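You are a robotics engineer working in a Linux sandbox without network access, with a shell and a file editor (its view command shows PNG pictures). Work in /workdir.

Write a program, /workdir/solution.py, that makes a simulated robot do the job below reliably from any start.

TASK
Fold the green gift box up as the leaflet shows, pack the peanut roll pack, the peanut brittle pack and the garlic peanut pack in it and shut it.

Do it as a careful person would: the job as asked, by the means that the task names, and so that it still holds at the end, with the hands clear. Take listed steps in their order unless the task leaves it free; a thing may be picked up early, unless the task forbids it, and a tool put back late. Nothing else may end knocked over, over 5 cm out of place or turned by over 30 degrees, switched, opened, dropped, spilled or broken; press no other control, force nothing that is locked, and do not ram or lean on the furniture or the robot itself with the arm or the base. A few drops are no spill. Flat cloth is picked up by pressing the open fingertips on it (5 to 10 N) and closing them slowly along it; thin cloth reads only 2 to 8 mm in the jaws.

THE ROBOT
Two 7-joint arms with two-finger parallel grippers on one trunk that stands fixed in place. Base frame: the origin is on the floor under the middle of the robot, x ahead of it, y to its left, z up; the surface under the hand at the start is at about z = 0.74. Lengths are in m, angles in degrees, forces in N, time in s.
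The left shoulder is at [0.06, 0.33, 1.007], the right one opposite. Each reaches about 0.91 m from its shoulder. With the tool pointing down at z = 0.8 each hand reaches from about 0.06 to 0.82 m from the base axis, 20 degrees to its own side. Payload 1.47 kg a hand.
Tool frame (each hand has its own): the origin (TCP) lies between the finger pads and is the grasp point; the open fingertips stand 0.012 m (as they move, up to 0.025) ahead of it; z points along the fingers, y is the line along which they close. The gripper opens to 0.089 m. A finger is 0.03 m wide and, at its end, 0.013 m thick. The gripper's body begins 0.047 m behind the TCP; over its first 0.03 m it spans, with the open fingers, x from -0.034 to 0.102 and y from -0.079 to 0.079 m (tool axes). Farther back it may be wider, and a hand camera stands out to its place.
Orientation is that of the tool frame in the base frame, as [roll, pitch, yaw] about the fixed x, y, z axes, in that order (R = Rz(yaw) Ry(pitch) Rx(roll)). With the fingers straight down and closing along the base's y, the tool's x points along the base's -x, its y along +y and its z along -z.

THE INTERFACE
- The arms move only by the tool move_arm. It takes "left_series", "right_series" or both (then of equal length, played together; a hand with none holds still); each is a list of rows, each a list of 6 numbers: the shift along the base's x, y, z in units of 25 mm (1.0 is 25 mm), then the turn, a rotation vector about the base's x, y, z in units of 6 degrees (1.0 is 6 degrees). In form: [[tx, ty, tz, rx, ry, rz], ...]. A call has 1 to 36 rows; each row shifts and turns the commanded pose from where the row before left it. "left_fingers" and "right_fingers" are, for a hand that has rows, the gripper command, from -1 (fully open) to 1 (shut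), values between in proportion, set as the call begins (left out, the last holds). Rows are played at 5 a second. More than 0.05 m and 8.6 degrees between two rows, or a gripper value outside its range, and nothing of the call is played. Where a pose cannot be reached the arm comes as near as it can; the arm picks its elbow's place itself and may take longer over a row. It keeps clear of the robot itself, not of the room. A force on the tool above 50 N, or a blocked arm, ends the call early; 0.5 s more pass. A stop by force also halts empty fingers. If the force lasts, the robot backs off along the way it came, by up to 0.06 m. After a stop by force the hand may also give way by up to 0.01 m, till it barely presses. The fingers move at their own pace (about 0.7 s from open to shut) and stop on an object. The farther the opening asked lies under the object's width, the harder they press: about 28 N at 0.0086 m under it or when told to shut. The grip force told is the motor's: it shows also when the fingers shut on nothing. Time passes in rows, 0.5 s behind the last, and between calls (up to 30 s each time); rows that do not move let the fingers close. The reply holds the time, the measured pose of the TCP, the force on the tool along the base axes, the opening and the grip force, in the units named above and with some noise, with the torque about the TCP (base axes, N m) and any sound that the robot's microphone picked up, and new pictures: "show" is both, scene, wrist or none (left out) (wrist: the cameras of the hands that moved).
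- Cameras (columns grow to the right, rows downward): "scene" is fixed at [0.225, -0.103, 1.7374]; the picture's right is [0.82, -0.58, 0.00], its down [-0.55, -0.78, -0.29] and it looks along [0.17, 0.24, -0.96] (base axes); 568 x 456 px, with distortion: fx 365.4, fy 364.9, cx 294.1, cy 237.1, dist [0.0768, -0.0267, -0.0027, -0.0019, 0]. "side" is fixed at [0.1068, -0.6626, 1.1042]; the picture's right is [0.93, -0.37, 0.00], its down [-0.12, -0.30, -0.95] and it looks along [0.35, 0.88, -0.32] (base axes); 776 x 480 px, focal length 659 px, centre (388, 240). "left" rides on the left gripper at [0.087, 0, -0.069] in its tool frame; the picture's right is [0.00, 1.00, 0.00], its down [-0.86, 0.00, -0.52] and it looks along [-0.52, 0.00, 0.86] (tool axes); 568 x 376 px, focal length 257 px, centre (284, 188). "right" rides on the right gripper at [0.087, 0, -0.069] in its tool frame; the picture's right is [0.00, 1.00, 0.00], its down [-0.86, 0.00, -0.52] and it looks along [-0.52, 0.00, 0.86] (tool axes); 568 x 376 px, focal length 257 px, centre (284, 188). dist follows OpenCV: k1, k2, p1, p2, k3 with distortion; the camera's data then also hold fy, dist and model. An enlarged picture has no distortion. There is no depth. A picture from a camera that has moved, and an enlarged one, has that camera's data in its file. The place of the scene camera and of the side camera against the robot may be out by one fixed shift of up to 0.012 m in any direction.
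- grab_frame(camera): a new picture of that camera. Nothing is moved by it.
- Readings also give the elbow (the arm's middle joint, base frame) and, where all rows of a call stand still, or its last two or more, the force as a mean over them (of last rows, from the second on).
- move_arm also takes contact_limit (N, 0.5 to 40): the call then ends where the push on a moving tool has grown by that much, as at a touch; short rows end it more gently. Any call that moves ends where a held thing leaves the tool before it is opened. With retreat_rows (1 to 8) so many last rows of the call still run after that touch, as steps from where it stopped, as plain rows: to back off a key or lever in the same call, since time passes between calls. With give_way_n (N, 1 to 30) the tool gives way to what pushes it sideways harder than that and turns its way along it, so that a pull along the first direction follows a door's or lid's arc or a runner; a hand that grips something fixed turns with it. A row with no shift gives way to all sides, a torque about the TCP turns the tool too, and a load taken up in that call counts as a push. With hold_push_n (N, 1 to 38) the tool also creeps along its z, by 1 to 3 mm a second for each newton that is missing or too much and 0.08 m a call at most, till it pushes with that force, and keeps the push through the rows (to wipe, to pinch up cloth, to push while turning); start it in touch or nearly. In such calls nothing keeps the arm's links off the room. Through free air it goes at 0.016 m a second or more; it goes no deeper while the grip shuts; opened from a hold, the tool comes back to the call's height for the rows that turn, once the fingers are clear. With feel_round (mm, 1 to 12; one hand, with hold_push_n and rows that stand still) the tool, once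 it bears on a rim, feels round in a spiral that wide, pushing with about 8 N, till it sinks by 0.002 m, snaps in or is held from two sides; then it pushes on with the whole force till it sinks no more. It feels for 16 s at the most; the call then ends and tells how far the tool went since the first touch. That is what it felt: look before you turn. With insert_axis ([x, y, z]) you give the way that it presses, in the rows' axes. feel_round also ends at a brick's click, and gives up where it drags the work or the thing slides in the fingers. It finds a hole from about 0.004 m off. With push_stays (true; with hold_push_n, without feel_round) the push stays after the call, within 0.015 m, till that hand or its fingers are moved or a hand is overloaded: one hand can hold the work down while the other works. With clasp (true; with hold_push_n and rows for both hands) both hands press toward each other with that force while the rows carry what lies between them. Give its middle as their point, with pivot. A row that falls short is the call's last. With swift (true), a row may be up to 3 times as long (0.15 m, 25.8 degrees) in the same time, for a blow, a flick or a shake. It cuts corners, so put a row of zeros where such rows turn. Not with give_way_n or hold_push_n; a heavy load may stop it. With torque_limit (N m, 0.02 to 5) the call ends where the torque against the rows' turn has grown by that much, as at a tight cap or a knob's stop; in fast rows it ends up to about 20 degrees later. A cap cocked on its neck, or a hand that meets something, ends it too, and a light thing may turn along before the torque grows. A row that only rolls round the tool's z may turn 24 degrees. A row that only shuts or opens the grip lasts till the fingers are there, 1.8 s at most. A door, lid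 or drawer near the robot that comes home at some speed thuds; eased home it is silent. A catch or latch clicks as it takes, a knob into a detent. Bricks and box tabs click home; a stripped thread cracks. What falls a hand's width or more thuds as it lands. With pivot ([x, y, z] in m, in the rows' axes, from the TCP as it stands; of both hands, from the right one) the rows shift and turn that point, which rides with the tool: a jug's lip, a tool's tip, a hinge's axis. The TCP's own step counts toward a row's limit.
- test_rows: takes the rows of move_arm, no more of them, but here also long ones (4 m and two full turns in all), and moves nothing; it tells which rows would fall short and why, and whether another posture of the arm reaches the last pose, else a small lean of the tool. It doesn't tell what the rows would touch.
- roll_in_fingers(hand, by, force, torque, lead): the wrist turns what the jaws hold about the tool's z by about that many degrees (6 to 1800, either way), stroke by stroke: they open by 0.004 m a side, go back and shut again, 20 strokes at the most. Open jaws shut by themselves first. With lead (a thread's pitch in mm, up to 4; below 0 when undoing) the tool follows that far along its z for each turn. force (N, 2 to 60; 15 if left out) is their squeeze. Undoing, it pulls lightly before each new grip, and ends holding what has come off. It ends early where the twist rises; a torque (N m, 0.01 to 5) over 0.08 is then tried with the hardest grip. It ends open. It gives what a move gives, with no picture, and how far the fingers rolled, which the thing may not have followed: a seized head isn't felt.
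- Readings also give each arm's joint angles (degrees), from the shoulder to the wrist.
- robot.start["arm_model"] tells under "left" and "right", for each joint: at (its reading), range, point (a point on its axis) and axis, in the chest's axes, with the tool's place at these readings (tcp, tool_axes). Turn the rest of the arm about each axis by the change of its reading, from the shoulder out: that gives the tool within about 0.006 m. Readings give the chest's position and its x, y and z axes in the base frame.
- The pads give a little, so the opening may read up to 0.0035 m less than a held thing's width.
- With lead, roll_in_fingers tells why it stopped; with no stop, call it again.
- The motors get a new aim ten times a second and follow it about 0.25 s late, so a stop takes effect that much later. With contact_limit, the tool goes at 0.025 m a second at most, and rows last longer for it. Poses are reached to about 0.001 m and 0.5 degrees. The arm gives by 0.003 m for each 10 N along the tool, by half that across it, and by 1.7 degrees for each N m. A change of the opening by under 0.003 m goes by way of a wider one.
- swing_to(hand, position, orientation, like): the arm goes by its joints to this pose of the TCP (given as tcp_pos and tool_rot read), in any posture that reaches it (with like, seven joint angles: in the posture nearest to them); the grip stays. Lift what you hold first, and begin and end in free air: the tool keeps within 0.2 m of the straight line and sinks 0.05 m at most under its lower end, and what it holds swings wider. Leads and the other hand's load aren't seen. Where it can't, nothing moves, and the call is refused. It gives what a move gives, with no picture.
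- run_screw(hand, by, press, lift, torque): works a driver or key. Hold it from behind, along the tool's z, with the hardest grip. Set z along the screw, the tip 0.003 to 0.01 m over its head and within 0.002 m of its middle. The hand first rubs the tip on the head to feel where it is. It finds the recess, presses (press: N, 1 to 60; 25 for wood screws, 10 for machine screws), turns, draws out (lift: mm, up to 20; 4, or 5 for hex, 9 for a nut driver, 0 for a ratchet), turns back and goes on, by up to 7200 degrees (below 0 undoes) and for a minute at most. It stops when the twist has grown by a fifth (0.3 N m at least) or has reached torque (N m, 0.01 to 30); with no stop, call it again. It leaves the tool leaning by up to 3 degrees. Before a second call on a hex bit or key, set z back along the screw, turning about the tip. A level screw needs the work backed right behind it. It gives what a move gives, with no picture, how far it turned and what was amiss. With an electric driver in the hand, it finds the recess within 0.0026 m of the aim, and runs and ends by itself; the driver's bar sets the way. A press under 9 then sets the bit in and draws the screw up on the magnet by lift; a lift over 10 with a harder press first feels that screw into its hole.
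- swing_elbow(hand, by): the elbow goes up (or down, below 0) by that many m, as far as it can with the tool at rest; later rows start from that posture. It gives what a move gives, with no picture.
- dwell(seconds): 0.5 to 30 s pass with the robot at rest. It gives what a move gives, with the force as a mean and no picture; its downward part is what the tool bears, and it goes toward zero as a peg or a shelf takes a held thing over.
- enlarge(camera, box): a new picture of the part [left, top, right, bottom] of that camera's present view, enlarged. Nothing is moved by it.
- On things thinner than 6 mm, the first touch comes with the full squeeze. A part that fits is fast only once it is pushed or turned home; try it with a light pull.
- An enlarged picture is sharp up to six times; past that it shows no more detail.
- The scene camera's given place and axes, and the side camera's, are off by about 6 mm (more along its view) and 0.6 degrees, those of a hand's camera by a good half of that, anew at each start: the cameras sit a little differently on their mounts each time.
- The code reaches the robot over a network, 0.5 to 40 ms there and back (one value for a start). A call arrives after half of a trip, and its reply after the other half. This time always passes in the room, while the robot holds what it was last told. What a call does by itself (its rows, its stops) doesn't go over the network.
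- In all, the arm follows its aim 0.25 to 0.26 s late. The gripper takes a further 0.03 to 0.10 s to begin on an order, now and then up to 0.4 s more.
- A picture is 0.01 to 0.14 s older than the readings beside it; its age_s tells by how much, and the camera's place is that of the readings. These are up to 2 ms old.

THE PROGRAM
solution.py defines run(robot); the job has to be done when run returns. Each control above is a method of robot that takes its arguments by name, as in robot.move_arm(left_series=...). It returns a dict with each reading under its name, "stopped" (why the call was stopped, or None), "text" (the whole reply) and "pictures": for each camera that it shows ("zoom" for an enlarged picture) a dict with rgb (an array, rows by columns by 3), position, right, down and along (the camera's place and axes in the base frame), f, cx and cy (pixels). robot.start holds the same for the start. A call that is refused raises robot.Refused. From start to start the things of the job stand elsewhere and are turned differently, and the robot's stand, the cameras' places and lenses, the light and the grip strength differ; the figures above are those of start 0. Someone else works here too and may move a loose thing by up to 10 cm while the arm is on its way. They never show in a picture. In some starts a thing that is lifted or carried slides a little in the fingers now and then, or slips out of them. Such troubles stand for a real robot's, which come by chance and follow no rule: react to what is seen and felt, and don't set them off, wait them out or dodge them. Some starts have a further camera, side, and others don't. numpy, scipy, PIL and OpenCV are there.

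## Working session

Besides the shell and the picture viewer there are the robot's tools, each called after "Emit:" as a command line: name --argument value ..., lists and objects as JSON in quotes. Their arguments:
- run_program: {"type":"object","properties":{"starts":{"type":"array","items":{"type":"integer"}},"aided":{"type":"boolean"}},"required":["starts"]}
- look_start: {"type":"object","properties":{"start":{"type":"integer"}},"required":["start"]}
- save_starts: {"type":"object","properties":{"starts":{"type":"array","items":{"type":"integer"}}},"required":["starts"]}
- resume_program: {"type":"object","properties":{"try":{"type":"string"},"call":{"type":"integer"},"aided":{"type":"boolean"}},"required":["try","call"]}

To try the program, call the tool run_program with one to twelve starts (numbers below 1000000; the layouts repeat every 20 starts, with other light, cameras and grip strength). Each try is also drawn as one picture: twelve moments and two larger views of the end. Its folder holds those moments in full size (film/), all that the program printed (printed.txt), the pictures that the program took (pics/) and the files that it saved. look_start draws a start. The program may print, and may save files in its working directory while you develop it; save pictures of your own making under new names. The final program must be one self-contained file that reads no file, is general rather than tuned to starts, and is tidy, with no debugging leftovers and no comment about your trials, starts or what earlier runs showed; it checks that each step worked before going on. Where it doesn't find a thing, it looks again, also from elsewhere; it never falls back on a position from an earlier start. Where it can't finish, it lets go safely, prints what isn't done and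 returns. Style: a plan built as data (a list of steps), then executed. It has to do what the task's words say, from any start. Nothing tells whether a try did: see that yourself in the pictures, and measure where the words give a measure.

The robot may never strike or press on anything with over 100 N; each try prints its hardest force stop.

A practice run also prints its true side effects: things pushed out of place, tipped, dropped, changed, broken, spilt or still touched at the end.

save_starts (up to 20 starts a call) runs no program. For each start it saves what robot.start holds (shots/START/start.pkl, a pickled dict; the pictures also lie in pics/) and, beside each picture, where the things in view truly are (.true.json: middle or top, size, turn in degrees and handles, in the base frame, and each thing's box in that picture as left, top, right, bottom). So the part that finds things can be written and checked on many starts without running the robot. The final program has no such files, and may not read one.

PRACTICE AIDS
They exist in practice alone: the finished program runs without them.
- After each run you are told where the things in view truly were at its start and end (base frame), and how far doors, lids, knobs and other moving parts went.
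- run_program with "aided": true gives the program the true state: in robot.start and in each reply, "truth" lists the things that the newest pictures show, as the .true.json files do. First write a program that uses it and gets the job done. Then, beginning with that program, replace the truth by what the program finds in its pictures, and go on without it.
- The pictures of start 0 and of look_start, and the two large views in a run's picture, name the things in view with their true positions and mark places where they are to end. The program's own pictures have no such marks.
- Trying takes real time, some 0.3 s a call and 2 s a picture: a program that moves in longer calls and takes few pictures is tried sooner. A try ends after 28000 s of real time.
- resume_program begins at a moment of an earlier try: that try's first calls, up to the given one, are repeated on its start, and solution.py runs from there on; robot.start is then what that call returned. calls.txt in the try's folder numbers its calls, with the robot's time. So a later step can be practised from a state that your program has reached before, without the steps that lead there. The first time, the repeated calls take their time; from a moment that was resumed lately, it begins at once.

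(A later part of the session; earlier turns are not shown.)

```bash
cd /workdir/dev/n; sed -n 330,600p folds.py; cat place.py
```

```text
        rig.move({'left': on_ears(FULL_OPENING, -0.098, 0.0545)}, step=0.003, rest=2)
        if rig.force('left')[2] < 3:
            raise Halt('the fingers do not bear on the ears')
    else:
        wall = Pose((0.091, -0.012, 0.03), -90, (0, -12))
        rig.hover({'right': wall, hand: ready}, {'right': 0.035, hand: 0}, over=0.04)
        rig.move({'right': wall}, step=0.012)
        rig.grip(right=0.002)
    rig.move({hand: standing_up(hand)}, step=0.008)
    job.peek('stood')
    if hand == 'right':
        # The fingers on the far ears drag them inward, and with them the front and back wall upright.
        rig.move({'left': on_ears(FULL_OPENING, -0.092, 0.0545)}, step=0.003)
        for opening, z in ((0.081, 0.0535), (0.073, 0.052), (0.064, 0.0505), (0.055, 0.0495)):
            rig.move({'left': on_ears(opening, -0.092, z)}, grip={'left': opening})
    job.peek('upright')
    rig.move({hand: [side_pose(hand, 85, 0.055, 40), side_pose(hand, 87, 0.078, 25), side_pose(hand, 102, 0.084, 10)]}, step=0.006)
    job.peek('atop')
    inner_tip = (0, 0.0265, reach_of_tips(0.045))
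    rig.move({hand: [sided(hand, (x, y, z), -90, lean, inner_tip) for x, y, z, lean in (
        (0.068, 0, 0.08, (5, -8)), (0.06, 0.01, 0.074, (5, -20)), (0.055, 0.025, 0.068, (3, -32)),
        (0.052, 0.028, 0.052, (0, -40)), (0.05, 0.028, 0.038, (0, -40)), (0.049, 0.028, 0.03, (0, -40)))]},
        step=0.005, spin=4, grip={hand: 0.045})
    job.peek('over')
    for opening in (0.03, 0.02, 0.0075):
        rig.move({hand: sided(hand, (0.095, 0.028, 0.028), -90, (0, -40), (0, -opening / 2, reach_of_tips(opening)))},
                 step=0.003, grip={hand: opening}, rest=1)
    job.peek('pinched')
    clicked = press_tabs(job, hand)
    rig.grip(**{hand: 0.025})
    rig.move({hand: sided(hand, (0.091, -0.01, 0.085), -90, (0, -35))}, step=0.012)
    if hand == 'right':
        let_up(rig, 'left')
    else:
        rig.grip(right=0.03)
        rig.withdraw('right')
    if clicked:
        job.box.update({'front': 87, 'back': 86, hand + ' outer': 90, hand + ' top': 87, hand + ' inner': 93,
                        hand + ' front ear': 89, hand + ' back ear': 89})
    else:
        job.box.update({hand + ' outer': 55, hand + ' top': 45, hand + ' inner': 60})


# ---------------------------------------------------------------- packing

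PACK_LEAN = 8
GRIP_ABOVE_FOOT = 0.007
SEATS = {'roll': -0.044, 'brittle': 0.044, 'garlic': 0.0}


def grip_on(size, foot, az):
    return Pose((foot[0], foot[1], foot[2] + GRIP_ABOVE_FOOT), az, (PACK_LEAN * cos(az), PACK_LEAN * sin(az)),
                between_tips(size[1]))


def check_held(rig, name, size):
    if not size[1] - 0.006 < rig.opening('right') < size[1] + 0.006:
        raise Halt(f'the {name} pack is not between the fingers')


def pick_pack(job, name):
    """Looks at the pack again from just above it, till it is still where it was last seen, and takes it."""
    rig, pack = job.rig, job.search_for(name)
    for _ in range(4):
        pose = min((grip_on(pack.size, pack.foot, pack.yaw + k) for k in (0, 180)),
                   key=lambda pose: strain('right', pose, np.array([WORLD]))[0])
        rig.hover({'right': rig.local(pose)}, {'right': pack.size[1] + 0.02}, over=0.06)
        before, pack = pack, find_pack(job.view('right'), name) or job.search_for(name)
        if np.linalg.norm(pack.foot - before.foot) < 0.008 and abs(wrap(2 * (pack.yaw - before.yaw))) < 20:
            break
    else:
        raise Halt(f'the {name} pack does not stay in its place')
    pose = rig.local(grip_on(pack.size, pack.foot, pose.az + wrap(2 * (pack.yaw - pose.az)) / 2))
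    rig.move({'right': shifted(pose, 0, 0, 0.04)}, step=0.01)
    if rig.move({'right': pose}, step=0.005, contact_limit=5):
        raise Halt(f'the fingers do not pass round the {name} pack')
    rig.grip(right=pack.size[1] - 0.01)
    check_held(rig, name, pack.size)
    rig.move({'right': [shifted(pose, 0, 0, 0.02), at_height(pose, 0.1)]}, step=0.015, rest=2)
    job.peek('lifted')
    return pack.size


def stow_pack(job, name):
    rig, x = job.rig, SEATS[name]
    rig.move({'left': aside(rig, 'left')})
    size = pick_pack(job, name)
    job.handled.add(name)
    # Beside a side wall the hand leans away from it, so that its knuckles pass over the wall.
    seat = grip_on(size, (x, 0.003, CARD + 0.07 * abs(x)), -90)._replace(lean=(-200 * x, -PACK_LEAN))
    try:
        for pose in (shifted(seat, 0.11 - x, -0.04, 0.09), shifted(seat, 0, -0.012, 0.085), shifted(seat, 0, 0, 0.068)):
            check_held(rig, name, size)
            rig.move({'right': pose}, step=0.025, spin=6, trim=True)
        job.peek('above')
        check_held(rig, name, size)
    except Halt:
        if rig.opening('right') < size[1] - 0.006:
            rig.trail.clear()
        raise
    # The pack goes against the back wall, to leave a gap for the tuck flap.
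    if not rig.move({'right': [shifted(seat, 0, 0, 0.008), shifted(seat, 0, 0.009, 0.005)]}, step=0.005, contact_limit=4):
        rig.move({'right': shifted(seat, 0, 0.008, -0.001)}, step=0.002, contact_limit=3)
    job.peek('seated')
    if rig.measured('right')[2] > seat.point[2] + 0.03:
        raise Halt(f'the {name} pack does not go down into the box')
    rig.grip(right=size[1] + 0.004)
    rig.trail.clear()
    rig.move({'right': backed(rig.present('right'), 0.075)}, step=0.01)


def part_packs(job):
    """Opens the fingers between the two outer packs, to make room for the third."""
    rig = job.rig
    between = Pose((0, 0.003, 0.008), -90, (0, -PACK_LEAN))
    rig.hover({'right': backed(between, 0.06), 'left': aside(rig, 'left')}, {'right': 0}, over=0)
    if rig.move({'right': between}, step=0.005, contact_limit=4):
        raise Halt('the fingers do not pass between the packs')
    for opening in (0.02, 0.03, 0.039):
        rig.grip(right=opening)
    rig.move({'right': backed(between, 0.075)}, step=0.012, grip={'right': 0.032})
    job.parted = True


# ---------------------------------------------------------------- shutting

LID_LENGTH, TUCK_LENGTH = 0.1046, 0.0515


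def lid_crease(box):
    return vec(0, 0.0535 + 0.057 * cos(box['back']), 0.001 + 0.057 * sin(box['back']))


def fold_wing(job, hand):
    """One hand holds the lid upright from above; the other keeps a wing far past square till its crease has set."""
    rig, s, holder = job.rig, SIGN[hand], OTHER[hand]
    crease = lid_crease(job.box)

    def wing(angle):
        point = crease + vec(s * (0.085 + 0.037 * cos(angle)), -0.037 * sin(angle), 0.06)
        return touching(point, (s * sin(angle), cos(angle), 0), -90,
                        (s * 45, np.interp(angle, [20, 100, 150], [15, -10, -30])))

    grip = sided(holder, crease + vec(0.03, 0, 0.088), 180, (20, 0))
    start = max(0, job.box[hand + ' wing'] - 25)
    ready = shifted(wing(start), s * 0.06, 0.03, 0.01)
    rig.hover({holder: shifted(grip, 0, 0.012, 0.065), hand: ready}, {holder: 0.08, hand: 0}, height=0.25, over=0.005)
    rig.move({holder: shifted(grip, 0, 0.006, 0.005)}, step=0.012)
    rig.move({holder: grip}, step=0.004, grip={holder: 0.03})
    rig.grip(**{holder: 0})
    rig.move({hand: [shifted(wing(start), s * 0.01, 0.02, 0)] + [wing(a) for a in (0, 20, 40, 60, 80, 100, 115, 130, 140, 150) if a >= start]},
             step=0.008)
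    rig.call('dwell', seconds=np.interp(start, [0, 50], [14, 7]))
    job.peek('wing')
    rig.move({hand: [wing(a) for a in (135, 120, 100, 80, 60)] + [shifted(wing(60), s * 0.06, -0.01, 0.03)]}, step=0.015)
    rig.grip(**{holder: 0.05})
    rig.withdraw(holder, height=0.25)
    job.box[hand + ' wing'] = 87


def on_tuck(box, lean, tilt, r=0.022):
    """The jaws on the tuck flap, while the lid is tilted back by `tilt`; the wrist leans away from the other arm."""
    crease = lid_crease(box) + vec(-0.04, LID_LENGTH * sin(tilt), LID_LENGTH * cos(tilt))
    axes = turn([lean, 0, 0]) @ attitude(180, (-12, 0))
    return Pose(crease + r * vec(0, -sin(lean), cos(lean)), *az_and_lean(axes))


RIGHT_WALL = Pose((0.091, -0.02, 0.034), -90, (0, -20))


def fold_tuck(job):
    """Takes the flap in the jaws and turns it past square, partly by tilting the lid back."""
    rig, box = job.rig, job.box
    tilt = 90 - box['back'] - box['lid']
    lean = max(0, box['tuck'] - tilt)
    pose = partial(on_tuck, box)
    rig.hover({'left': pose(lean, tilt, 0.075), 'right': backed(RIGHT_WALL, 0.05)}, {'left': 0.06, 'right': 0.035},
              height=0.26, over=0.005)
    rig.move({'left': pose(lean, tilt), 'right': RIGHT_WALL}, step=0.012)
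    rig.grip(left=0, right=0.002)
    turning_over = [pose(lean + k * (72 - lean), tilt + min(1, 1.5 * k) * (62 - tilt)) for k in np.linspace(0.2, 1, 5)]
    rig.move({'left': turning_over}, step=0.01, spin=5, exact=False)
    # A push along the tilted lid sets the back wall upright.
    rig.move({'left': on_tuck({'back': 93}, 68, 62)}, step=0.003, exact=False)
    job.peek('tuck turned')
    box['back'] = 90
    rig.move({'left': [pose(52, 40), pose(46, 22)]}, step=0.012, spin=5)
    rig.grip(left=0.04, right=0.03)
    rig.move({'left': pose(46, 22, 0.085), 'right': backed(RIGHT_WALL, 0.05)}, step=0.015)
    box.update(tuck=68, lid=-20)


def behind_lid(crease, angle, radius, opening, lean=0):
    """The rear fingertip's inner edge on the outside of the lid, which stands at that angle to the table."""
    point = crease + vec(-0.02, 0.001 * sin(angle) - radius * cos(angle), 0.001 * cos(angle) + radius * sin(angle))
    return Pose(point, 180, (0, -lean), (0, opening / 2, reach_of_tips(opening)))


def on_flap(crease, angle, fold, opening):
    """The front fingertip on the tuck flap, which is folded by `fold` on a lid that stands at `angle`."""
    top = crease + vec(-0.02, -LID_LENGTH * cos(angle), LID_LENGTH * sin(angle))
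    point = top + vec(0, -0.034 * cos(angle - fold), 0.034 * sin(angle - fold) + 0.008 * max(sin(angle - fold), 0))
    return Pose(point, 180, (0, 0), (0, -opening / 2, reach_of_tips(opening)))


def shut_lid(job):
    """The jaws straddle the lid's top edge: one finger drives the lid while the other keeps the flap folded in."""
    rig, box = job.rig, job.box
    start, fold, crease = 180 - box['back'] - box['lid'], box['tuck'], lid_crease({'back': 90})

    def astride(angle, lean, fold):
        return behind_lid(crease, angle, LID_LENGTH - 0.04 * sin(fold - angle - lean) / sin(fold), 0.04, lean)

    # Lid and flap give way together, so the finger on the flap has to go forward as it goes down.
    catch = [on_flap(lid_crease(box) * (1 - k) + crease * k, start + k * (76 - start), fold + k * (102 - fold), 0.044)
             for k in np.linspace(0, 1, 5)]
    rig.hover({'left': shifted(catch[0], 0, 0.004, 0.02), 'right': backed(RIGHT_WALL, 0.05)},
              {'left': 0.044, 'right': 0.035}, height=0.24, over=0.005)
    rig.move({'right': RIGHT_WALL}, step=0.012)
    rig.grip(right=0.002)
    rig.move({'left': catch[:3]}, step=0.006)
    job.peek('lid caught')
    rig.move({'left': catch[3:]}, step=0.006)
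    rig.move({'left': astride(76, 2, 110)}, step=0.005, grip={'left': 0.04})
    job.peek('lid held')
    rig.grip(right=0.03)
    rig.move({'right': [backed(RIGHT_WALL, 0.05), shifted(backed(RIGHT_WALL, 0.07), 0.1, 0, 0.05)]}, step=0.02)
    for part in (((68, 6, 113), (57, 12, 116), (45, 20, 120)), ((35, 25, 121), (28, 25, 120)), ((21, 22, 114),)):
        if rig.move({'left': [astride(*way) for way in part]}, step=0.005, spin=4, contact_limit=6):
            raise Halt('a wing or the flap does not go into the box')
        job.peek('lid')
    for opening, lean in ((0.05, 12), (0.062, 6), (0.074, 3)):
        rig.move({'left': behind_lid(crease, 19, 0.066, opening, lean)}, step=0.004, grip={'left': opening})
    press_home(job, behind_lid(crease, 0, 0.07, 0.074))


def press_home(job, pose):
    """Presses the lid down to its stop and holds it there till its crease has set."""
    rig = job.rig
    if not rig.move({'left': shifted(pose, 0, 0, -0.009)}, step=0.003, contact_limit=5):
        raise Halt('the lid meets no stop')
    job.peek('lid home')
    if rig.measured('left', pose.tip)[2] > pose.point[2] + 0.006:
        raise Halt('the lid stops too high')
    rig.call('dwell', seconds=30)
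    rig.move({'left': shifted(rig.present('left'), 0, 0, 0.04)}, step=0.004)
    job.peek('lid let go')
    job.box.update({'lid': 89, 'tuck': 88, 'left wing': 88, 'right wing': 88})


def press_lid(job):
    pose = Pose((0, -0.03, 0.0585), 180)
    job.rig.hover({'left': pose, 'right': aside(job.rig, 'right')}, {'left': 0}, over=0.035)
    job.rig.move({'left': shifted(pose, 0, 0, 0.008)}, step=0.005, contact_limit=6)
    press_home(job, pose)
# ---------------------------------------------------------------- where the box lies for each part of the job

MAP_ORIGIN, MAP_CELL, MAP_SHAPE = vec(0.1, -0.6), 0.005, (170, 270)
GRID = np.stack(np.meshgrid(np.arange(0.28, 0.645, 0.01), np.arange(-0.1, 0.425, 0.01), np.arange(-140, 21, 5.0),
                            indexing='ij'), axis=-1)
PLACES = GRID.reshape(-1, 3)

# poses: the hands' most awkward poses; rim, feet: points (x, y, room) of the card and of the fingers on the
# table, with the room that each of them needs
Stage = namedtuple('Stage', 'poses rim feet yaw')
Room = namedtuple('Room', 'card feet')


def both(*arguments):
    return [(hand, sided(hand, *arguments)) for hand in HANDS]


def mirrored(right_half, room):
    return [(s * x, y, room) for x, y in right_half for s in (-1, 1)]


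def rim_of(right_half):
    """Points all round an outline."""
    points = []
    for start, end in zip(right_half, right_half[1:]):
        points += list(np.linspace(start, end, int(np.ceil(np.linalg.norm(np.subtract(end, start)) / 0.04)), False))
    return mirrored(points + right_half[-1:], 0.012)


SIDE_OUTLINE = [(0.14, -0.06), (0.211, -0.049), (0.211, 0.049), (0.14, 0.06)]
BLANK_RIM = rim_of([(0.02, -0.11), (0.1, -0.11), (0.14, -0.093), *SIDE_OUTLINE, (0.135, 0.192), (0.075, 0.26),
                    (0.02, 0.2665)])
WALLS_RIM = rim_of([(0.02, -0.06), *SIDE_OUTLINE, (0.135, 0.1), (0.02, 0.11)])
BOX_RIM = rim_of([(0.02, -0.055), (0.094, -0.055), (0.094, 0.055), (0.02, 0.055)])
ROLL_POSE = ((0.091, 0.028, 0.02), -90, (0, -40))
WALLS_STAGE = Stage(
    [('right', FRONT_EDGE.inside(-0.012)), ('right', FRONT_EDGE.pose(-0.04, 0.02)), ('left', TUCK_EDGE.inside(-0.012)),
     ('right', Pose((0.19, 0, 0), 0, (15, 0))), ('left', Pose((-0.045, -0.07, 0.11), 0, (0, -25))),
     ('left', Pose((-0.04, 0.03, 0.03), 90, (-12, 0)))],
    BLANK_RIM, [(0.028, -0.137, 0.025), (0.028, 0.293, 0.04)] + mirrored([(0.09, -0.05)], 0.02), -55)
SIDES_STAGE = Stage(
    both((0.238, 0, 0), 180) + both((0.15, 0.1, 0.04), -115, (45, 15))
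    + [(hand, pose) for hand in HANDS for pose in (ear_pose(hand, -1, 80, 0), on_floor(hand), on_inner_wall(hand, 0))]
    + [('left', SIDE_FOOT.inside(0))],
    WALLS_RIM, mirrored([(0.238, 0)], 0.035) + mirrored([(0.2, 0.1), (0.15, 0.1), (0.05, 0.12), (0.15, -0.09)], 0.02), -90)
BOX_FEET = mirrored([(0.094, -0.055), (0.094, 0.055), (0, -0.06)], 0.03) + mirrored([(0.14, 0.13), (0.05, 0.13)], 0.02)
ROLL_STAGE = {
    hand: Stage([(hand, sided(hand, *ROLL_POSE)), (hand, standing_up(hand)[0]), (OTHER[hand], holder)],
                BOX_RIM, BOX_FEET + [(0.2 * SIGN[hand], 0, 0.025)], -90)
    for hand, holder in (('right', Pose((-0.098, 0, 0.055), 180)), ('left', Pose((0.091, -0.012, 0.06), -90, (0, -12))))}
LID_STAGE = Stage(
    both((0.03, 0.06, 0.15), 180, (20, 0)) + both((0.15, 0.09, 0.12), -90, (45, 15))
    + [('right', Pose((-0.044, 0, 0.01), -90, (9, -8))), ('right', RIGHT_WALL),
       ('left', on_tuck({'back': 85}, 82, 62)), ('left', on_tuck({'back': 85}, 0, 5, 0.09)),
       ('left', Pose((-0.02, 0.11, 0.22), 180)), ('left', Pose((-0.02, -0.02, 0.07), 180, (0, -25)))],
    BOX_RIM, BOX_FEET, -85)


def placed(frames, point):
    c, s = cos(frames[:, 2]), sin(frames[:, 2])
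    return np.stack([frames[:, 0] + c * point[0] - s * point[1], frames[:, 1] + s * point[0] + c * point[1]], axis=1)


def excess(amount, scale):
    return (np.maximum(amount, 0) / scale) ** 2


def strain(hand, pose, frames):
    """How hard the pose is for the arm, for each place of the box."""
    up = -attitude(pose.az, pose.lean)[:, 2]
    wrist = np.asarray(pose.point) + 0.271 * up
    arm = np.c_[placed(frames, wrist), np.full(len(frames), wrist[2])] - SHOULDER[hand]
    along = np.c_[placed(frames * (0, 0, 1), up), np.full(len(frames), up[2])]
    rise = np.sum(arm * along, axis=1)
    length = np.linalg.norm(arm, axis=1)
    stretch = np.hypot(np.sqrt(length ** 2 - rise ** 2) - 0.076, rise)
    az = MIDDLE_AZ[hand] + wrap(pose.az + frames[:, 2] - MIDDLE_AZ[hand])
    roll = wrist_roll(hand, az, arm[:, 0], arm[:, 1])
    across = np.linalg.norm(arm + SHOULDER[hand] - SHOULDER[OTHER[hand]], axis=1)
    near = np.linalg.norm(placed(frames, pose.point) - SHOULDER[hand][:2], axis=1)
    return (excess(0.38 - across, 0.03) + excess(0.26 - across, 0.002) + excess(0.36 - near, 0.008)
            + excess(stretch - 0.55, 0.04) + excess(stretch - 0.615, 0.004) + excess(0.32 - stretch, 0.04)
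            + excess(0.25 - stretch, 0.006) + excess(-182 - roll, 6) + excess(roll - 140, 6))


def crowding(room, rim, frames):
    """How far the points of the rim lack room on the table, for each place of the box; more room is welcome."""
    total = np.zeros(len(frames))
    for x, y, needed in rim:
        cells = ((placed(frames, (x, y)) - MAP_ORIGIN) / MAP_CELL).T
        lack = needed - ndimage.map_coordinates(room, cells, order=1, mode='nearest')
        total += excess(lack, 0.004) + excess(lack + 0.016, 0.016)
    return total


def room_in(free):
    """Distances to the nearest thing or edge; the card, unlike a finger, may stick out over the table's near edge."""
    x = MAP_ORIGIN[0] + MAP_CELL * np.arange(MAP_SHAPE[0])
    edge = x[np.argmax(free.any(axis=1))]
    brink = (x > max(edge - 0.07, 0.215)) & (x < edge + 0.015)
    return Room(*[MAP_CELL * (ndimage.distance_transform_edt(cells) - ndimage.distance_transform_edt(~cells))
                  for cells in (free | brink[:, None], free)])


def stage_cost(room, stage, frames):
    return (sum(strain(hand, pose, frames) for hand, pose in stage.poses) + crowding(room.card, stage.rim, frames)
            + crowding(room.feet, stage.feet, frames) + ((frames[:, 2] - stage.yaw) / 25) ** 2)


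def cheapest_ways(toll, entry):
    """For each place of the grid, the least sum of tolls on a way there, with the entry fee of where it begins."""
    toll = toll.reshape(GRID.shape[:3])
    total = entry.reshape(toll.shape) + toll
    for _ in range(50):
        total = np.minimum(total, ndimage.minimum_filter(total, 3) + toll)
    return total


def way_back(total, cell):
    """The places from the start to that cell."""
    cells = [np.array(cell)]
    while total[tuple(cells[-1])] > total.min():
        corner = np.maximum(cells[-1] - 1, 0)
        near = total[tuple(slice(low, middle + 2) for low, middle in zip(corner, cells[-1]))]
        cells.append(corner + np.unravel_index(np.argmin(near), near.shape))
    return GRID[tuple(np.transpose(cells[::-1]))]


def best_carry(room, stage, frame, box, gain, failed, shunned):
    """The best way to a better place for the stage, as (edges to clasp or None, places); None if none gains enough.

    `failed` are the clasps that did not work and `shunned` the places where a pose was out of reach.
    """
    def cost_at(frames):
        return stage_cost(room, stage, frames) + sum(
            (gain + 6) * np.exp(-np.sum(((frames - place) / (0.03, 0.03, 8)) ** 2, axis=1)) for place in shunned)

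    now = cost_at(np.array([frame]))[0]
    cost = cost_at(PLACES) if now > gain else np.zeros(1)
    if cost.min() > now - gain:
        return None
    flat = box['front'] < 30
    rim = BLANK_RIM if box['back'] < 30 else BOX_RIM if box['right outer'] > 30 else WALLS_RIM
    apart = np.linalg.norm((PLACES - frame) / (0.01, 0.01, 5), axis=1)
    tight, tolls, landings, ways = crowding(room.card, rim, PLACES), {}, {}, []
    for edges in CLASPS if flat else [None]:
        poses = [(e.hand, e.inside(-e.room)) for e in edges] if flat else [('right', front_pinch(box))]
        sliding_feet, landing_feet = ([(*e.inside(-out).point[:2], 0.02) for e in edges or ()] for out in (0.015, 0.027))
        tolls[edges] = (0.1 * sum(strain(hand, pose, PLACES) for hand, pose in poses) + 0.02 + 0.002 * apart
                        + 0.3 * (tight + crowding(room.feet, sliding_feet, PLACES)))
        landings[edges] = 2 * crowding(room.feet, landing_feet, PLACES)
    cost = np.where(cost < now - gain, cost, 1e9)
    # The blank may take two carries, with a change of clasp between them.
    cost = np.min([cost] + [10 + landings[edges] + cheapest_ways(tolls[edges], cost).ravel()
                            for edges in tolls if flat], axis=0)
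    for edges, toll in tolls.items():
        total = cheapest_ways(toll, np.where(apart == apart.min(), landings[edges], 1e9))
        worth = cost + total.ravel() + 30 * failed.count(edges)
        ways.append((worth.min(), edges, way_back(total, np.unravel_index(np.argmin(worth), total.shape))))
    worth, edges, way = min(ways, key=lambda option: option[0])
    if worth > now + 20:
        return None
    way = ndimage.uniform_filter1d(np.r_[[frame] * 2, way[1:-1], [way[-1]] * 3], 5, axis=0, mode='nearest')
    return edges, [tuple(place) for place in way[::-2][::-1]]
```

```bash
cd /workdir; cat dev/lg.sh; ls runs | tail -20; grep -n -A14 "shut the lid" runs/062_start53/log.txt | head -90
```

```text
#!/bin/bash
# lg.sh run from to [all]
awk -v a=$2 -v b=$3 -v all=$4 '{n=$2+0} $1!="held" && n>=a && n<=b && (all!="" || $1==">" || $1=="!!" || $1=="#")' /workdir/runs/$1/log.txt | sed -E 's/\(the readings are.*//; s/; the commanded pose.*//; s/ real=[0-9]+//; s/\[\(.*//; s/ +/ /g; s/\[ /[/g; s/\. / /g; s/\.\]/]/g; s/the //g; s/to a handy place //; s/stopped in row/row/' | cut -c1-190
060_start38
060_start39
061_start32
062_start40
062_start42
062_start44
062_start45
062_start46
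062_start47
062_start49
062_start50
062_start51
062_start52
062_start53
062_start58
063_start51
064_start40
064_start51
065_start53
066_start45
107:# 467 shut the lid t=1013 real=1713
108-   . 472 lid caught [0 0 0] [-1 -1  0] [-20  52 169] [ 89 -19  32] 43.9 6.9
109-   . 474 lid held [ 0 -1  4] [-1  0 -1] [-20  13 138] [ 89 -19  32] 41.5 6.9
110-   . 477 lid [1 1 1] [-1  1  0] [-21 -13  99] [190 -41 149] 40.7 29.9
111-   . 478 lid [ 1 -1  2] [0 1 0] [-21 -18  79] [190 -41 149] 40.7 29.9
112-   . 479 lid [-1  1  0] [0 0 0] [-22 -24  73] [190 -41 149] 40.7 29.9
113-   . 483 lid home [ 0 -1  1] [ 0 -1  0] [-21 -50  57] [190 -41 149] 74.3 29.9
114-   . 485 lid let go [0 0 0] [0 1 0] [-22 -50  97] [190 -41 149] 74.3 29.9
115- > 489 look q0.91 [512. -18. -87.] moved [-3.5  9.2] 3 F90 B88 L55 T54 LW91 RW93 |  E[ 0.6 -0.2] 0  [('r', [-55, -1, 12], 92, 0), ('b', [58, -7, 12], 90, 0), ('p', [2, -4, 12], 91, 0)]
116-# 489 fold the tuck flap t=1079 real=1844
117-   !! 491 left hand out of reach, approached as far as the arm can: row 3 (row 3: the arm would meet the robot's body; short by 0.021 m and 0.0 degrees)
118-   . 491 halt [0 0 0] [0 0 0] [ -40 -100  205] [ 88 -36 171] 59.9 35.3 [-54. -76. 134. 140.  87. -60. 111.] [ -56.   63.  108.  132.  -78.   80. -102.]
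119-   = 493 LT=86 RW=91 RI=95 L=55 F=88 RT=84 LW=92 T=55 (array([-0.6,  0.2]), 0)
120- > 499 look q0.90 [511. -18. -87.] moved [ 0.8 -0.4] 0 F91 B88 L55 T54 LW88 RW93 |  E[ 1.3 -0.6] 0 LW=92 [('r', [-55, 0, 12], 92, 0), ('b', [57, -7, 12], 90, 0), ('p', [1, -4, 12], 91, 0)]
121-# 499 move the box to a handy place for the lid t=1094 real=1865
```

```bash
cd /workdir; for s in 42 44 45 46 47 49 50 51 52 58; do echo == $s; grep -B1 -A11 "shut the lid" runs/062_start$s/log.txt | cut -c1-170 | grep -v '!!' | head -30; done
```

```text
== 42
 > 479 look q0.89 [494. 149. -80.] moved [-1.  -0.9] 0 F86 B85 L-20 T67 LW93 RW92 |  E[1.1 0.5] 0  [('r', [-62, -1, 12], 90, 0), ('b', [58, 2, 12], 90, 0), ('p', [-1, -4,
# 479 shut the lid t=1020 real=1714
   . 481 halt [0 1 0] [ 0  1 -1] [-63  96 257] [ 77 -74 187] 44.5 34.7 [  7.  52.  13.  30. 171. -96. -84.] [ -24.   48.   94.  112.  -63.   74. -110.]
   = 483 B=86 F=85 L=-21 RI=95 LW=92 RW=90 RT=85 T=67 (array([-1.1, -0.5]), 0)
 > 488 look q0.93 [493. 149. -80.] moved [-0.4 -0.2] 0 F86 B84 L-19 T66 LW93 RW92 |  E[0.8 0.3] 0  [('r', [-62, -1, 12], 90, 0), ('b', [59, 2, 12], 90, 0), ('p', [0, -3, 
# 488 move the box to a handy place for the lid t=1027 real=1728
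 > 502 look q0.89 [533. 150. -90.] moved [0.2 2.6] 0 F86 B85 L-20 T68 LW94 RW91 |  E[0.2 1.6] 0  [('r', [-62, -2, 12], 90, 0), ('b', [58, 1, 12], 90, 0), ('p', [0, -4, 12
# 502 shut the lid t=1054 real=1767
   . 507 lid caught [1 1 0] [1 0 0] [-21  55 168] [ 92 -20  33] 44.3 6.8
   . 509 lid held [ 0 -1  1] [1 0 0] [-21  15 137] [ 92 -20  33] 40.2 6.8
   . 512 lid [0 0 2] [1 0 1] [-21 -11  99] [191 -41 148] 40.5 30.1
   . 513 lid [0 1 1] [0 0 0] [-21 -17  78] [191 -41 148] 40.5 30.1
   . 514 lid [1 1 0] [-1  0  0] [-21 -22  73] [191 -41 148] 40.5 30.1
   . 518 lid home [-1  0  3] [1 0 0] [-20 -51  49] [191 -41 148] 74.6 30.1
   . 520 lid let go [ 0 -1  0] [0 0 0] [-22 -51  89] [191 -41 148] 74.6 30.1
 > 524 look q0.91 [524. 150. -89.] moved [-0.6 -8.8] 1 F88 B96 L91 T90 LW88 RW88 |  E[0.6 0.8] -0 F=85 L=96 T=83 LW=92 [('r', [-63, -1, 12], 90, 0), ('b', [58, 2, 12], 90
== 44
 > 481 look q0.88 [478.  50. -86.] moved [-1.9 -1.1] 0 F87 B85 L-21 T69 LW88 RW91 |  E[-1.6 -0.1] 0  [('r', [-58, 2, 12], 91, 0), ('b', [59, -1, 12], 90, 0), ('p', [0, 0,
# 481 shut the lid t=1025 real=1714
   . 486 lid caught [-1  0  1] [0 0 0] [-21  56 169] [ 91 -19  33] 44.2 6.9
   . 488 lid held [-1 -1  1] [0 0 0] [-21  14 137] [ 91 -19  33] 39.8 6.9
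   . 491 lid [0 0 2] [-1  0  0] [-21 -11 100] [191 -44 150] 40.4 30.0
   . 492 lid [ 0 -1  2] [0 0 0] [-20 -19  80] [190 -44 150] 40.5 30.0
   . 493 lid [1 1 1] [0 0 0] [-21 -23  74] [190 -44 150] 40.5 30.0
   . 497 lid home [1 0 1] [ 0  0 -1] [-21 -52  49] [190 -44 150] 73.9 30.0
   . 499 lid let go [0 1 0] [0 0 0] [-21 -52  88] [190 -44 150] 73.6 30.0
 > 503 look q0.90 [470.  51. -85.] moved [-2.3 -7.9] 1 F87 B96 L91 T90 LW88 RW88 |  E[-1.4 -0.1] 0 L=97 T=82 [('r', [-59, 3, 12], 91, 0), ('b', [58, -1, 12], 90, 0), ('p'
== 45
 > 454 look q0.92 [472.  51. -85.] moved [-1.6 -0.9] 0 F88 B85 L-19 T70 LW95 RW90 |  E[ 0.9 -0.1] 0  [('r', [-58, -9, 12], 91, 0), ('b', [56, -3, 12], 91, 0), ('p', [0, -
# 454 shut the lid t=974 real=1622
   . 459 lid caught [1 1 1] [0 0 0] [-19  55 168] [ 92 -18  36] 43.5 6.5
   . 461 lid held [ 1 -1  1] [0 0 0] [-21  14 135] [ 92 -18  36] 40.9 6.5
   . 464 lid [1 0 1] [ 0  0 -1] [-20 -12  98] [192 -42 152] 40.9 29.8
   . 465 lid [-1  1  1] [-1 -1 -1] [-21 -18  79] [192 -42 152] 40.0 29.8
   . 466 lid [-1  1  1] [0 0 0] [-21 -22  74] [192 -42 152] 40.0 29.8
   . 470 lid home [0 0 1] [ 0 -1  0] [-19 -52  49] [192 -42 152] 74.4 29.8
   . 472 lid let go [0 0 0] [1 0 1] [-18 -53  88] [192 -42 152] 74.4 29.8
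 > 477 look q0.89 [464.  50. -83.] moved [ 0.4 -8. ] 2 F88 B86 L92 T88 LW88 RW88 |  E[ 1.  -0.1] -0 L=96 T=83 LW=94 [('r', [-59, -7, 12], 90, 0), ('b', [56, -3, 12], 91, 
== 46
 > 460 look q0.90 [492.  72. -85.] moved [-0.  -0.9] 0 F92 B86 L-19 T68 LW92 RW90 |  E[-0.  0.] 0  [('r', [-59, -5, 12], 91, 0), ('b', [57, 2, 12], 91, 0), ('p', [-2, -8,
# 460 shut the lid t=984 real=1617
   . 465 lid caught [0 0 0] [0 0 1] [-21  52 169] [ 91 -21  34] 44.5 6.8
   . 467 lid held [1 0 1] [0 0 0] [-21  15 136] [ 91 -21  34] 40.7 6.8
   . 470 lid [ 1 -1  2] [ 0 -1  0] [-20 -11  99] [191 -45 150] 40.7 29.8
   . 471 lid [-1 -1  2] [ 1  0 -1] [-20 -19  79] [191 -45 150] 40.7 29.8
   . 472 lid [0 2 2] [0 1 0] [-20 -24  73] [191 -44 150] 40.7 29.8
   . 476 lid home [ 0 -2  3] [-1 -1  0] [-20 -51  49] [191 -45 150] 74.5 29.8
   . 478 lid let go [ 0 -1  0] [ 1 -1  0] [-20 -52  88] [191 -44 150] 74.5 29.8
 > 482 look q0.91 [484.  71. -85.] moved [-0.2 -7.9] 0 F93 B98 L92 T90 LW88 RW88 |  E[0.5 0.1] -1 T=85 LW=91 RW=92 [('r', [-59, -5, 12], 91, 0), ('b', [57, 2, 12], 91, 0)
== 47
 > 468 look q0.92 [490. 111. -80.] moved [-0.5 -0.5] 0 F91 B86 L-21 T69 LW90 RW98 |  E[-1.4 -0.1] -0 RW=91 [('r', [-57, -5, 12], 90, 0), ('b', [55, -3, 12], 89, 0), ('p',
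# 468 shut the lid t=991 real=1662
   . 473 lid caught [0 0 0] [-1 -1  0] [-20  55 170] [ 91 -20  35] 43.9 6.8
   . 475 lid held [0 0 2] [0 1 1] [-19  14 138] [ 91 -20  35] 40.3 6.8
   . 478 lid [-1 -1  3] [ 0  0 -1] [-21 -11 100] [190 -44 150] 40.6 29.9
   . 479 lid [ 0 -1  3] [ 0 -1  0] [-20 -19  80] [190 -44 150] 41.3 29.9
   . 480 lid [0 2 1] [0 0 0] [-20 -22  76] [190 -44 150] 41.3 29.9
   . 484 lid home [ 1 -1  2] [ 0 -1 -1] [-20 -51  49] [190 -44 150] 74.5 29.9
   . 486 lid let go [0 0 1] [ 1  0 -1] [-20 -51  90] [190 -44 150] 74.5 29.9
 > 490 look q0.90 [479. 110. -79.] moved [ -0.3 -11. ] 1 F93 B96 L91 T90 LW88 RW88 |  E[-0.8 -0.1] -0 L=96 T=83 [('r', [-57, -3, 12], 89, 0), ('b', [54, -3, 12], 89, 0), 
== 49
 > 452 look q0.94 [482.  52. -85.] moved [-1.2 -1. ] -0 F90 B84 L-19 T69 LW87 RW84 |  E[-0.8  0.2] -0  [('r', [-60, 5, 12], 89, 0), ('b', [58, 3, 12], 91, 0), ('p', [0, 3
# 452 shut the lid t=959 real=1617
   . 457 lid caught [0 1 1] [-1  0  0] [-21  56 169] [ 91 -21  33] 43.5 6.6
   . 459 lid held [-1 -2  5] [1 0 1] [-20  15 139] [ 91 -21  33] 42.6 6.6
   . 462 halt [1 0 1] [1 0 0] [-21  -7 107] [192 -43 149] 40.4 30.0 [-15.   4.  50. 135. -31.  31. 155.] [ -56.   90.  114.  140.  -91.  101. -102.]
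   = 464 LI=93 LT=86 LW=87 B=91 F=88 L=36 T=122 RW=87 (array([ 1.8, -0.3]), 0)
 > 477 look q0.91 [483.  51. -86.] moved [1.  0.7] -0 F90 B93 T71 LW88 RW85 |  E[-0.9 -0.1] 0 LW=85 [('r', [-60, 5, 12], 90, 0), ('b', [57, 3, 12], 92, 0), ('p', [-1, 2, 
# 477 shut the lid t=1000 real=1705
   . 482 lid caught [0 1 3] [ 1  0 -1] [-20  22 158] [ 90 -21  34] 44.5 6.5
   . 484 lid held [ 1 -1  0] [0 1 0] [-19  15 137] [ 90 -21  34] 40.3 6.5
   . 487 lid [ 0 -1  2] [0 0 1] [-20 -12  99] [191 -45 150] 40.0 30.1
   . 488 lid [ 1 -1  1] [0 0 0] [-20 -19  80] [191 -45 150] 40.3 30.1
   . 489 lid [1 0 1] [0 0 0] [-21 -23  75] [191 -45 150] 40.8 30.1
   . 493 lid home [ 0 -1  2] [0 0 0] [-20 -51  49] [191 -45 150] 74.6 30.1
   . 495 lid let go [ 0 -1  0] [ 0  1 -1] [-20 -52  90] [191 -45 150] 74.6 30.1
 > 499 look q0.91 [479.  53. -85.] moved [-2.4 -3.9] 1 F90 B101 L92 T92 LW88 RW88 |  E[-2.1 -0. ] -0 T=88 [('r', [-60, 5, 12], 90, 0), ('b', [59, 3, 12], 92, 0), ('p', [0
== 50
 > 453 look q0.88 [507.  29. -85.] moved [ 2.2 -0.6] 0 F93 B85 L-21 T69 LW92 RW94 |  E[-0.2 -0.1] -0  [('r', [-55, -5, 12], 90, 0), ('b', [57, -3, 12], 89, 0), ('p', [-2,
# 453 shut the lid t=984 real=1655
   . 458 lid caught [0 0 0] [-1  0  0] [-19  55 169] [ 90 -20  33] 43.6 7.1
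   . 460 lid held [0 0 0] [1 0 0] [-19  15 136] [ 90 -20  33] 39.9 7.1
   . 463 lid [0 0 1] [0 0 0] [-19 -12  99] [191 -44 150] 39.9 29.7
   . 464 lid [ 0 -1  4] [0 0 0] [-18 -19  80] [191 -44 150] 40.3 29.7
   . 465 lid [0 0 1] [ 0  0 -1] [-19 -23  74] [191 -44 150] 40.3 29.7
   . 469 lid home [-1  1  2] [0 0 0] [-18 -49  60] [191 -44 150] 74.2 29.7
   . 469 halt [-1  1  2] [0 0 0] [-18 -49  60] [191 -44 150] 74.2 29.7 [ -0.  19.  38. 124. -19.  42. 144.] [ -67.   71.  109.  139.  -83.   81. -107.]
   = 471 LW=91 L=86 T=92 B=86 RW=93 LT=87 F=91 RT=85 LI=92 (array([-3.4, -7.6]), 1)
 > 483 look q0.67 [507.  26. -87.] moved [ 3.4 -0.6] -1 F92 B82 L80 T70 LW92 RW94 |  E[-0.8 -0.4] -1 L=88 T=90 [('r', [-52, 1, 12], 91, 0), ('b', [43, -4, 12], 91, 0), ('
# 483 press the lid home t=1032 real=1752
== 51
 > 545 look q0.89 [475.  52. -85.] moved [-1.2 -1.2] 0 F87 B87 L-22 T70 LW91 RW92 |  E[-1.1 -0.4] -0  [('r', [-59, 0, 12], 91, 0), ('b', [57, 3, 12], 90, 0), ('p', [-2, -
# 545 shut the lid t=1145 real=1862
   . 550 lid caught [1 0 0] [-1  0  1] [-19  54 167] [ 88 -22  33] 43.6 6.9
   . 552 lid held [1 0 1] [0 0 1] [-20  15 136] [ 88 -22  33] 39.8 6.9
   . 555 lid [ 0 -1  1] [-1  0 -1] [-21 -12  98] [188 -46 147] 40.0 29.5
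   . 556 lid [1 1 1] [0 0 0] [-20 -20  78] [188 -46 147] 40.4 29.5
   . 557 lid [0 0 1] [1 0 0] [-19 -24  72] [188 -46 147] 40.4 29.5
   . 561 lid home [ 0 -1  2] [0 0 0] [-18 -52  49] [188 -46 147] 73.9 29.5
   . 563 lid let go [ 0 -1  0] [-1  0  0] [-18 -51  90] [188 -46 147] 73.6 29.5
 > 568 look q0.88 [467.  54. -85.] moved [-3.1 -7.7] 0 F88 B87 L92 T88 LW88 RW88 |  E[-1.5 -0.3] 0 L=96 T=84 RW=91 [('r', [-59, 0, 12], 91, 0), ('b', [59, 3, 12], 90, 0),
== 52
 > 449 look q0.95 [485. 110. -81.] moved [-0.  -0.3] 0 F92 B85 L-22 T69 LW95 RW91 |  E[0.1 1.4] 0  [('r', [-56, 3, 12], 91, 0), ('b', [57, -1, 12], 92, 0), ('p', [0, -8, 
# 449 shut the lid t=982 real=1629
   . 454 lid caught [0 0 0] [ 0 -1  0] [-21  56 168] [ 91 -20  34] 44.4 6.6
   . 456 lid held [1 0 1] [1 0 0] [-20  14 137] [ 91 -20  34] 40.7 6.6
   . 459 lid [1 1 2] [0 0 0] [-19 -12  99] [191 -43 150] 40.9 30.0
   . 460 lid [1 0 0] [0 0 0] [-19 -19  79] [191 -43 150] 40.7 30.0
   . 461 lid [-1  0  1] [0 0 0] [-20 -24  73] [191 -43 150] 40.7 30.0
   . 465 lid home [1 0 1] [0 0 0] [-20 -51  49] [191 -43 150] 73.5 30.0
   . 467 lid let go [ 0  0 -1] [1 0 0] [-19 -52  89] [192 -43 150] 73.5 30.0
 > 471 look q0.93 [477. 108. -80.] moved [ 0.7 -8.7] 1 F94 B96 L93 T89 LW88 RW88 |  E[0.1 0.9] 0 F=91 L=98 T=81 LW=92 [('r', [-57, 3, 12], 91, 0), ('b', [57, 0, 12], 93, 
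== 58
 > 458 look q0.92 [499.  80. -84.] moved [ 0.4 -0.8] 0 F91 B86 L-21 T69 LW91 RW89 |  E[ 0.4 -0.9] -0  [('r', [-57, 1, 12], 87, 0), ('b', [60, 4, 12], 94, 0), ('p', [1, -4
# 458 shut the lid t=1017 real=1685
   . 463 lid caught [0 0 1] [-1  0  0] [-20  54 168] [ 90 -20  34] 44.6 6.8
   . 465 lid held [1 1 0] [-1  0  0] [-20  14 137] [ 90 -20  34] 38.4 6.8
   . 468 lid [ 2 -1  2] [0 1 0] [-20 -12  99] [191 -45 149] 40.6 29.8
   . 469 lid [ 0 -1  2] [1 0 1] [-20 -19  79] [191 -45 149] 40.6 29.8
   . 470 lid [0 1 2] [-1  1  0] [-20 -24  74] [191 -45 149] 41.0 29.8
   . 474 lid home [0 0 2] [1 1 0] [-19 -52  49] [191 -45 149] 74.5 29.8
   . 476 lid let go [0 0 0] [-1 -1  1] [-19 -52  89] [191 -45 149] 74.5 29.8
 > 480 look q0.92 [491.  78. -82.] moved [ 0.6 -8.7] 2 F91 B97 L91 T90 LW88 RW88 |  E[ 0.9 -0.5] -0 B=87 L=96 T=84 [('r', [-57, 2, 12], 87, 0), ('b', [60, 4, 12], 95, 0),
```

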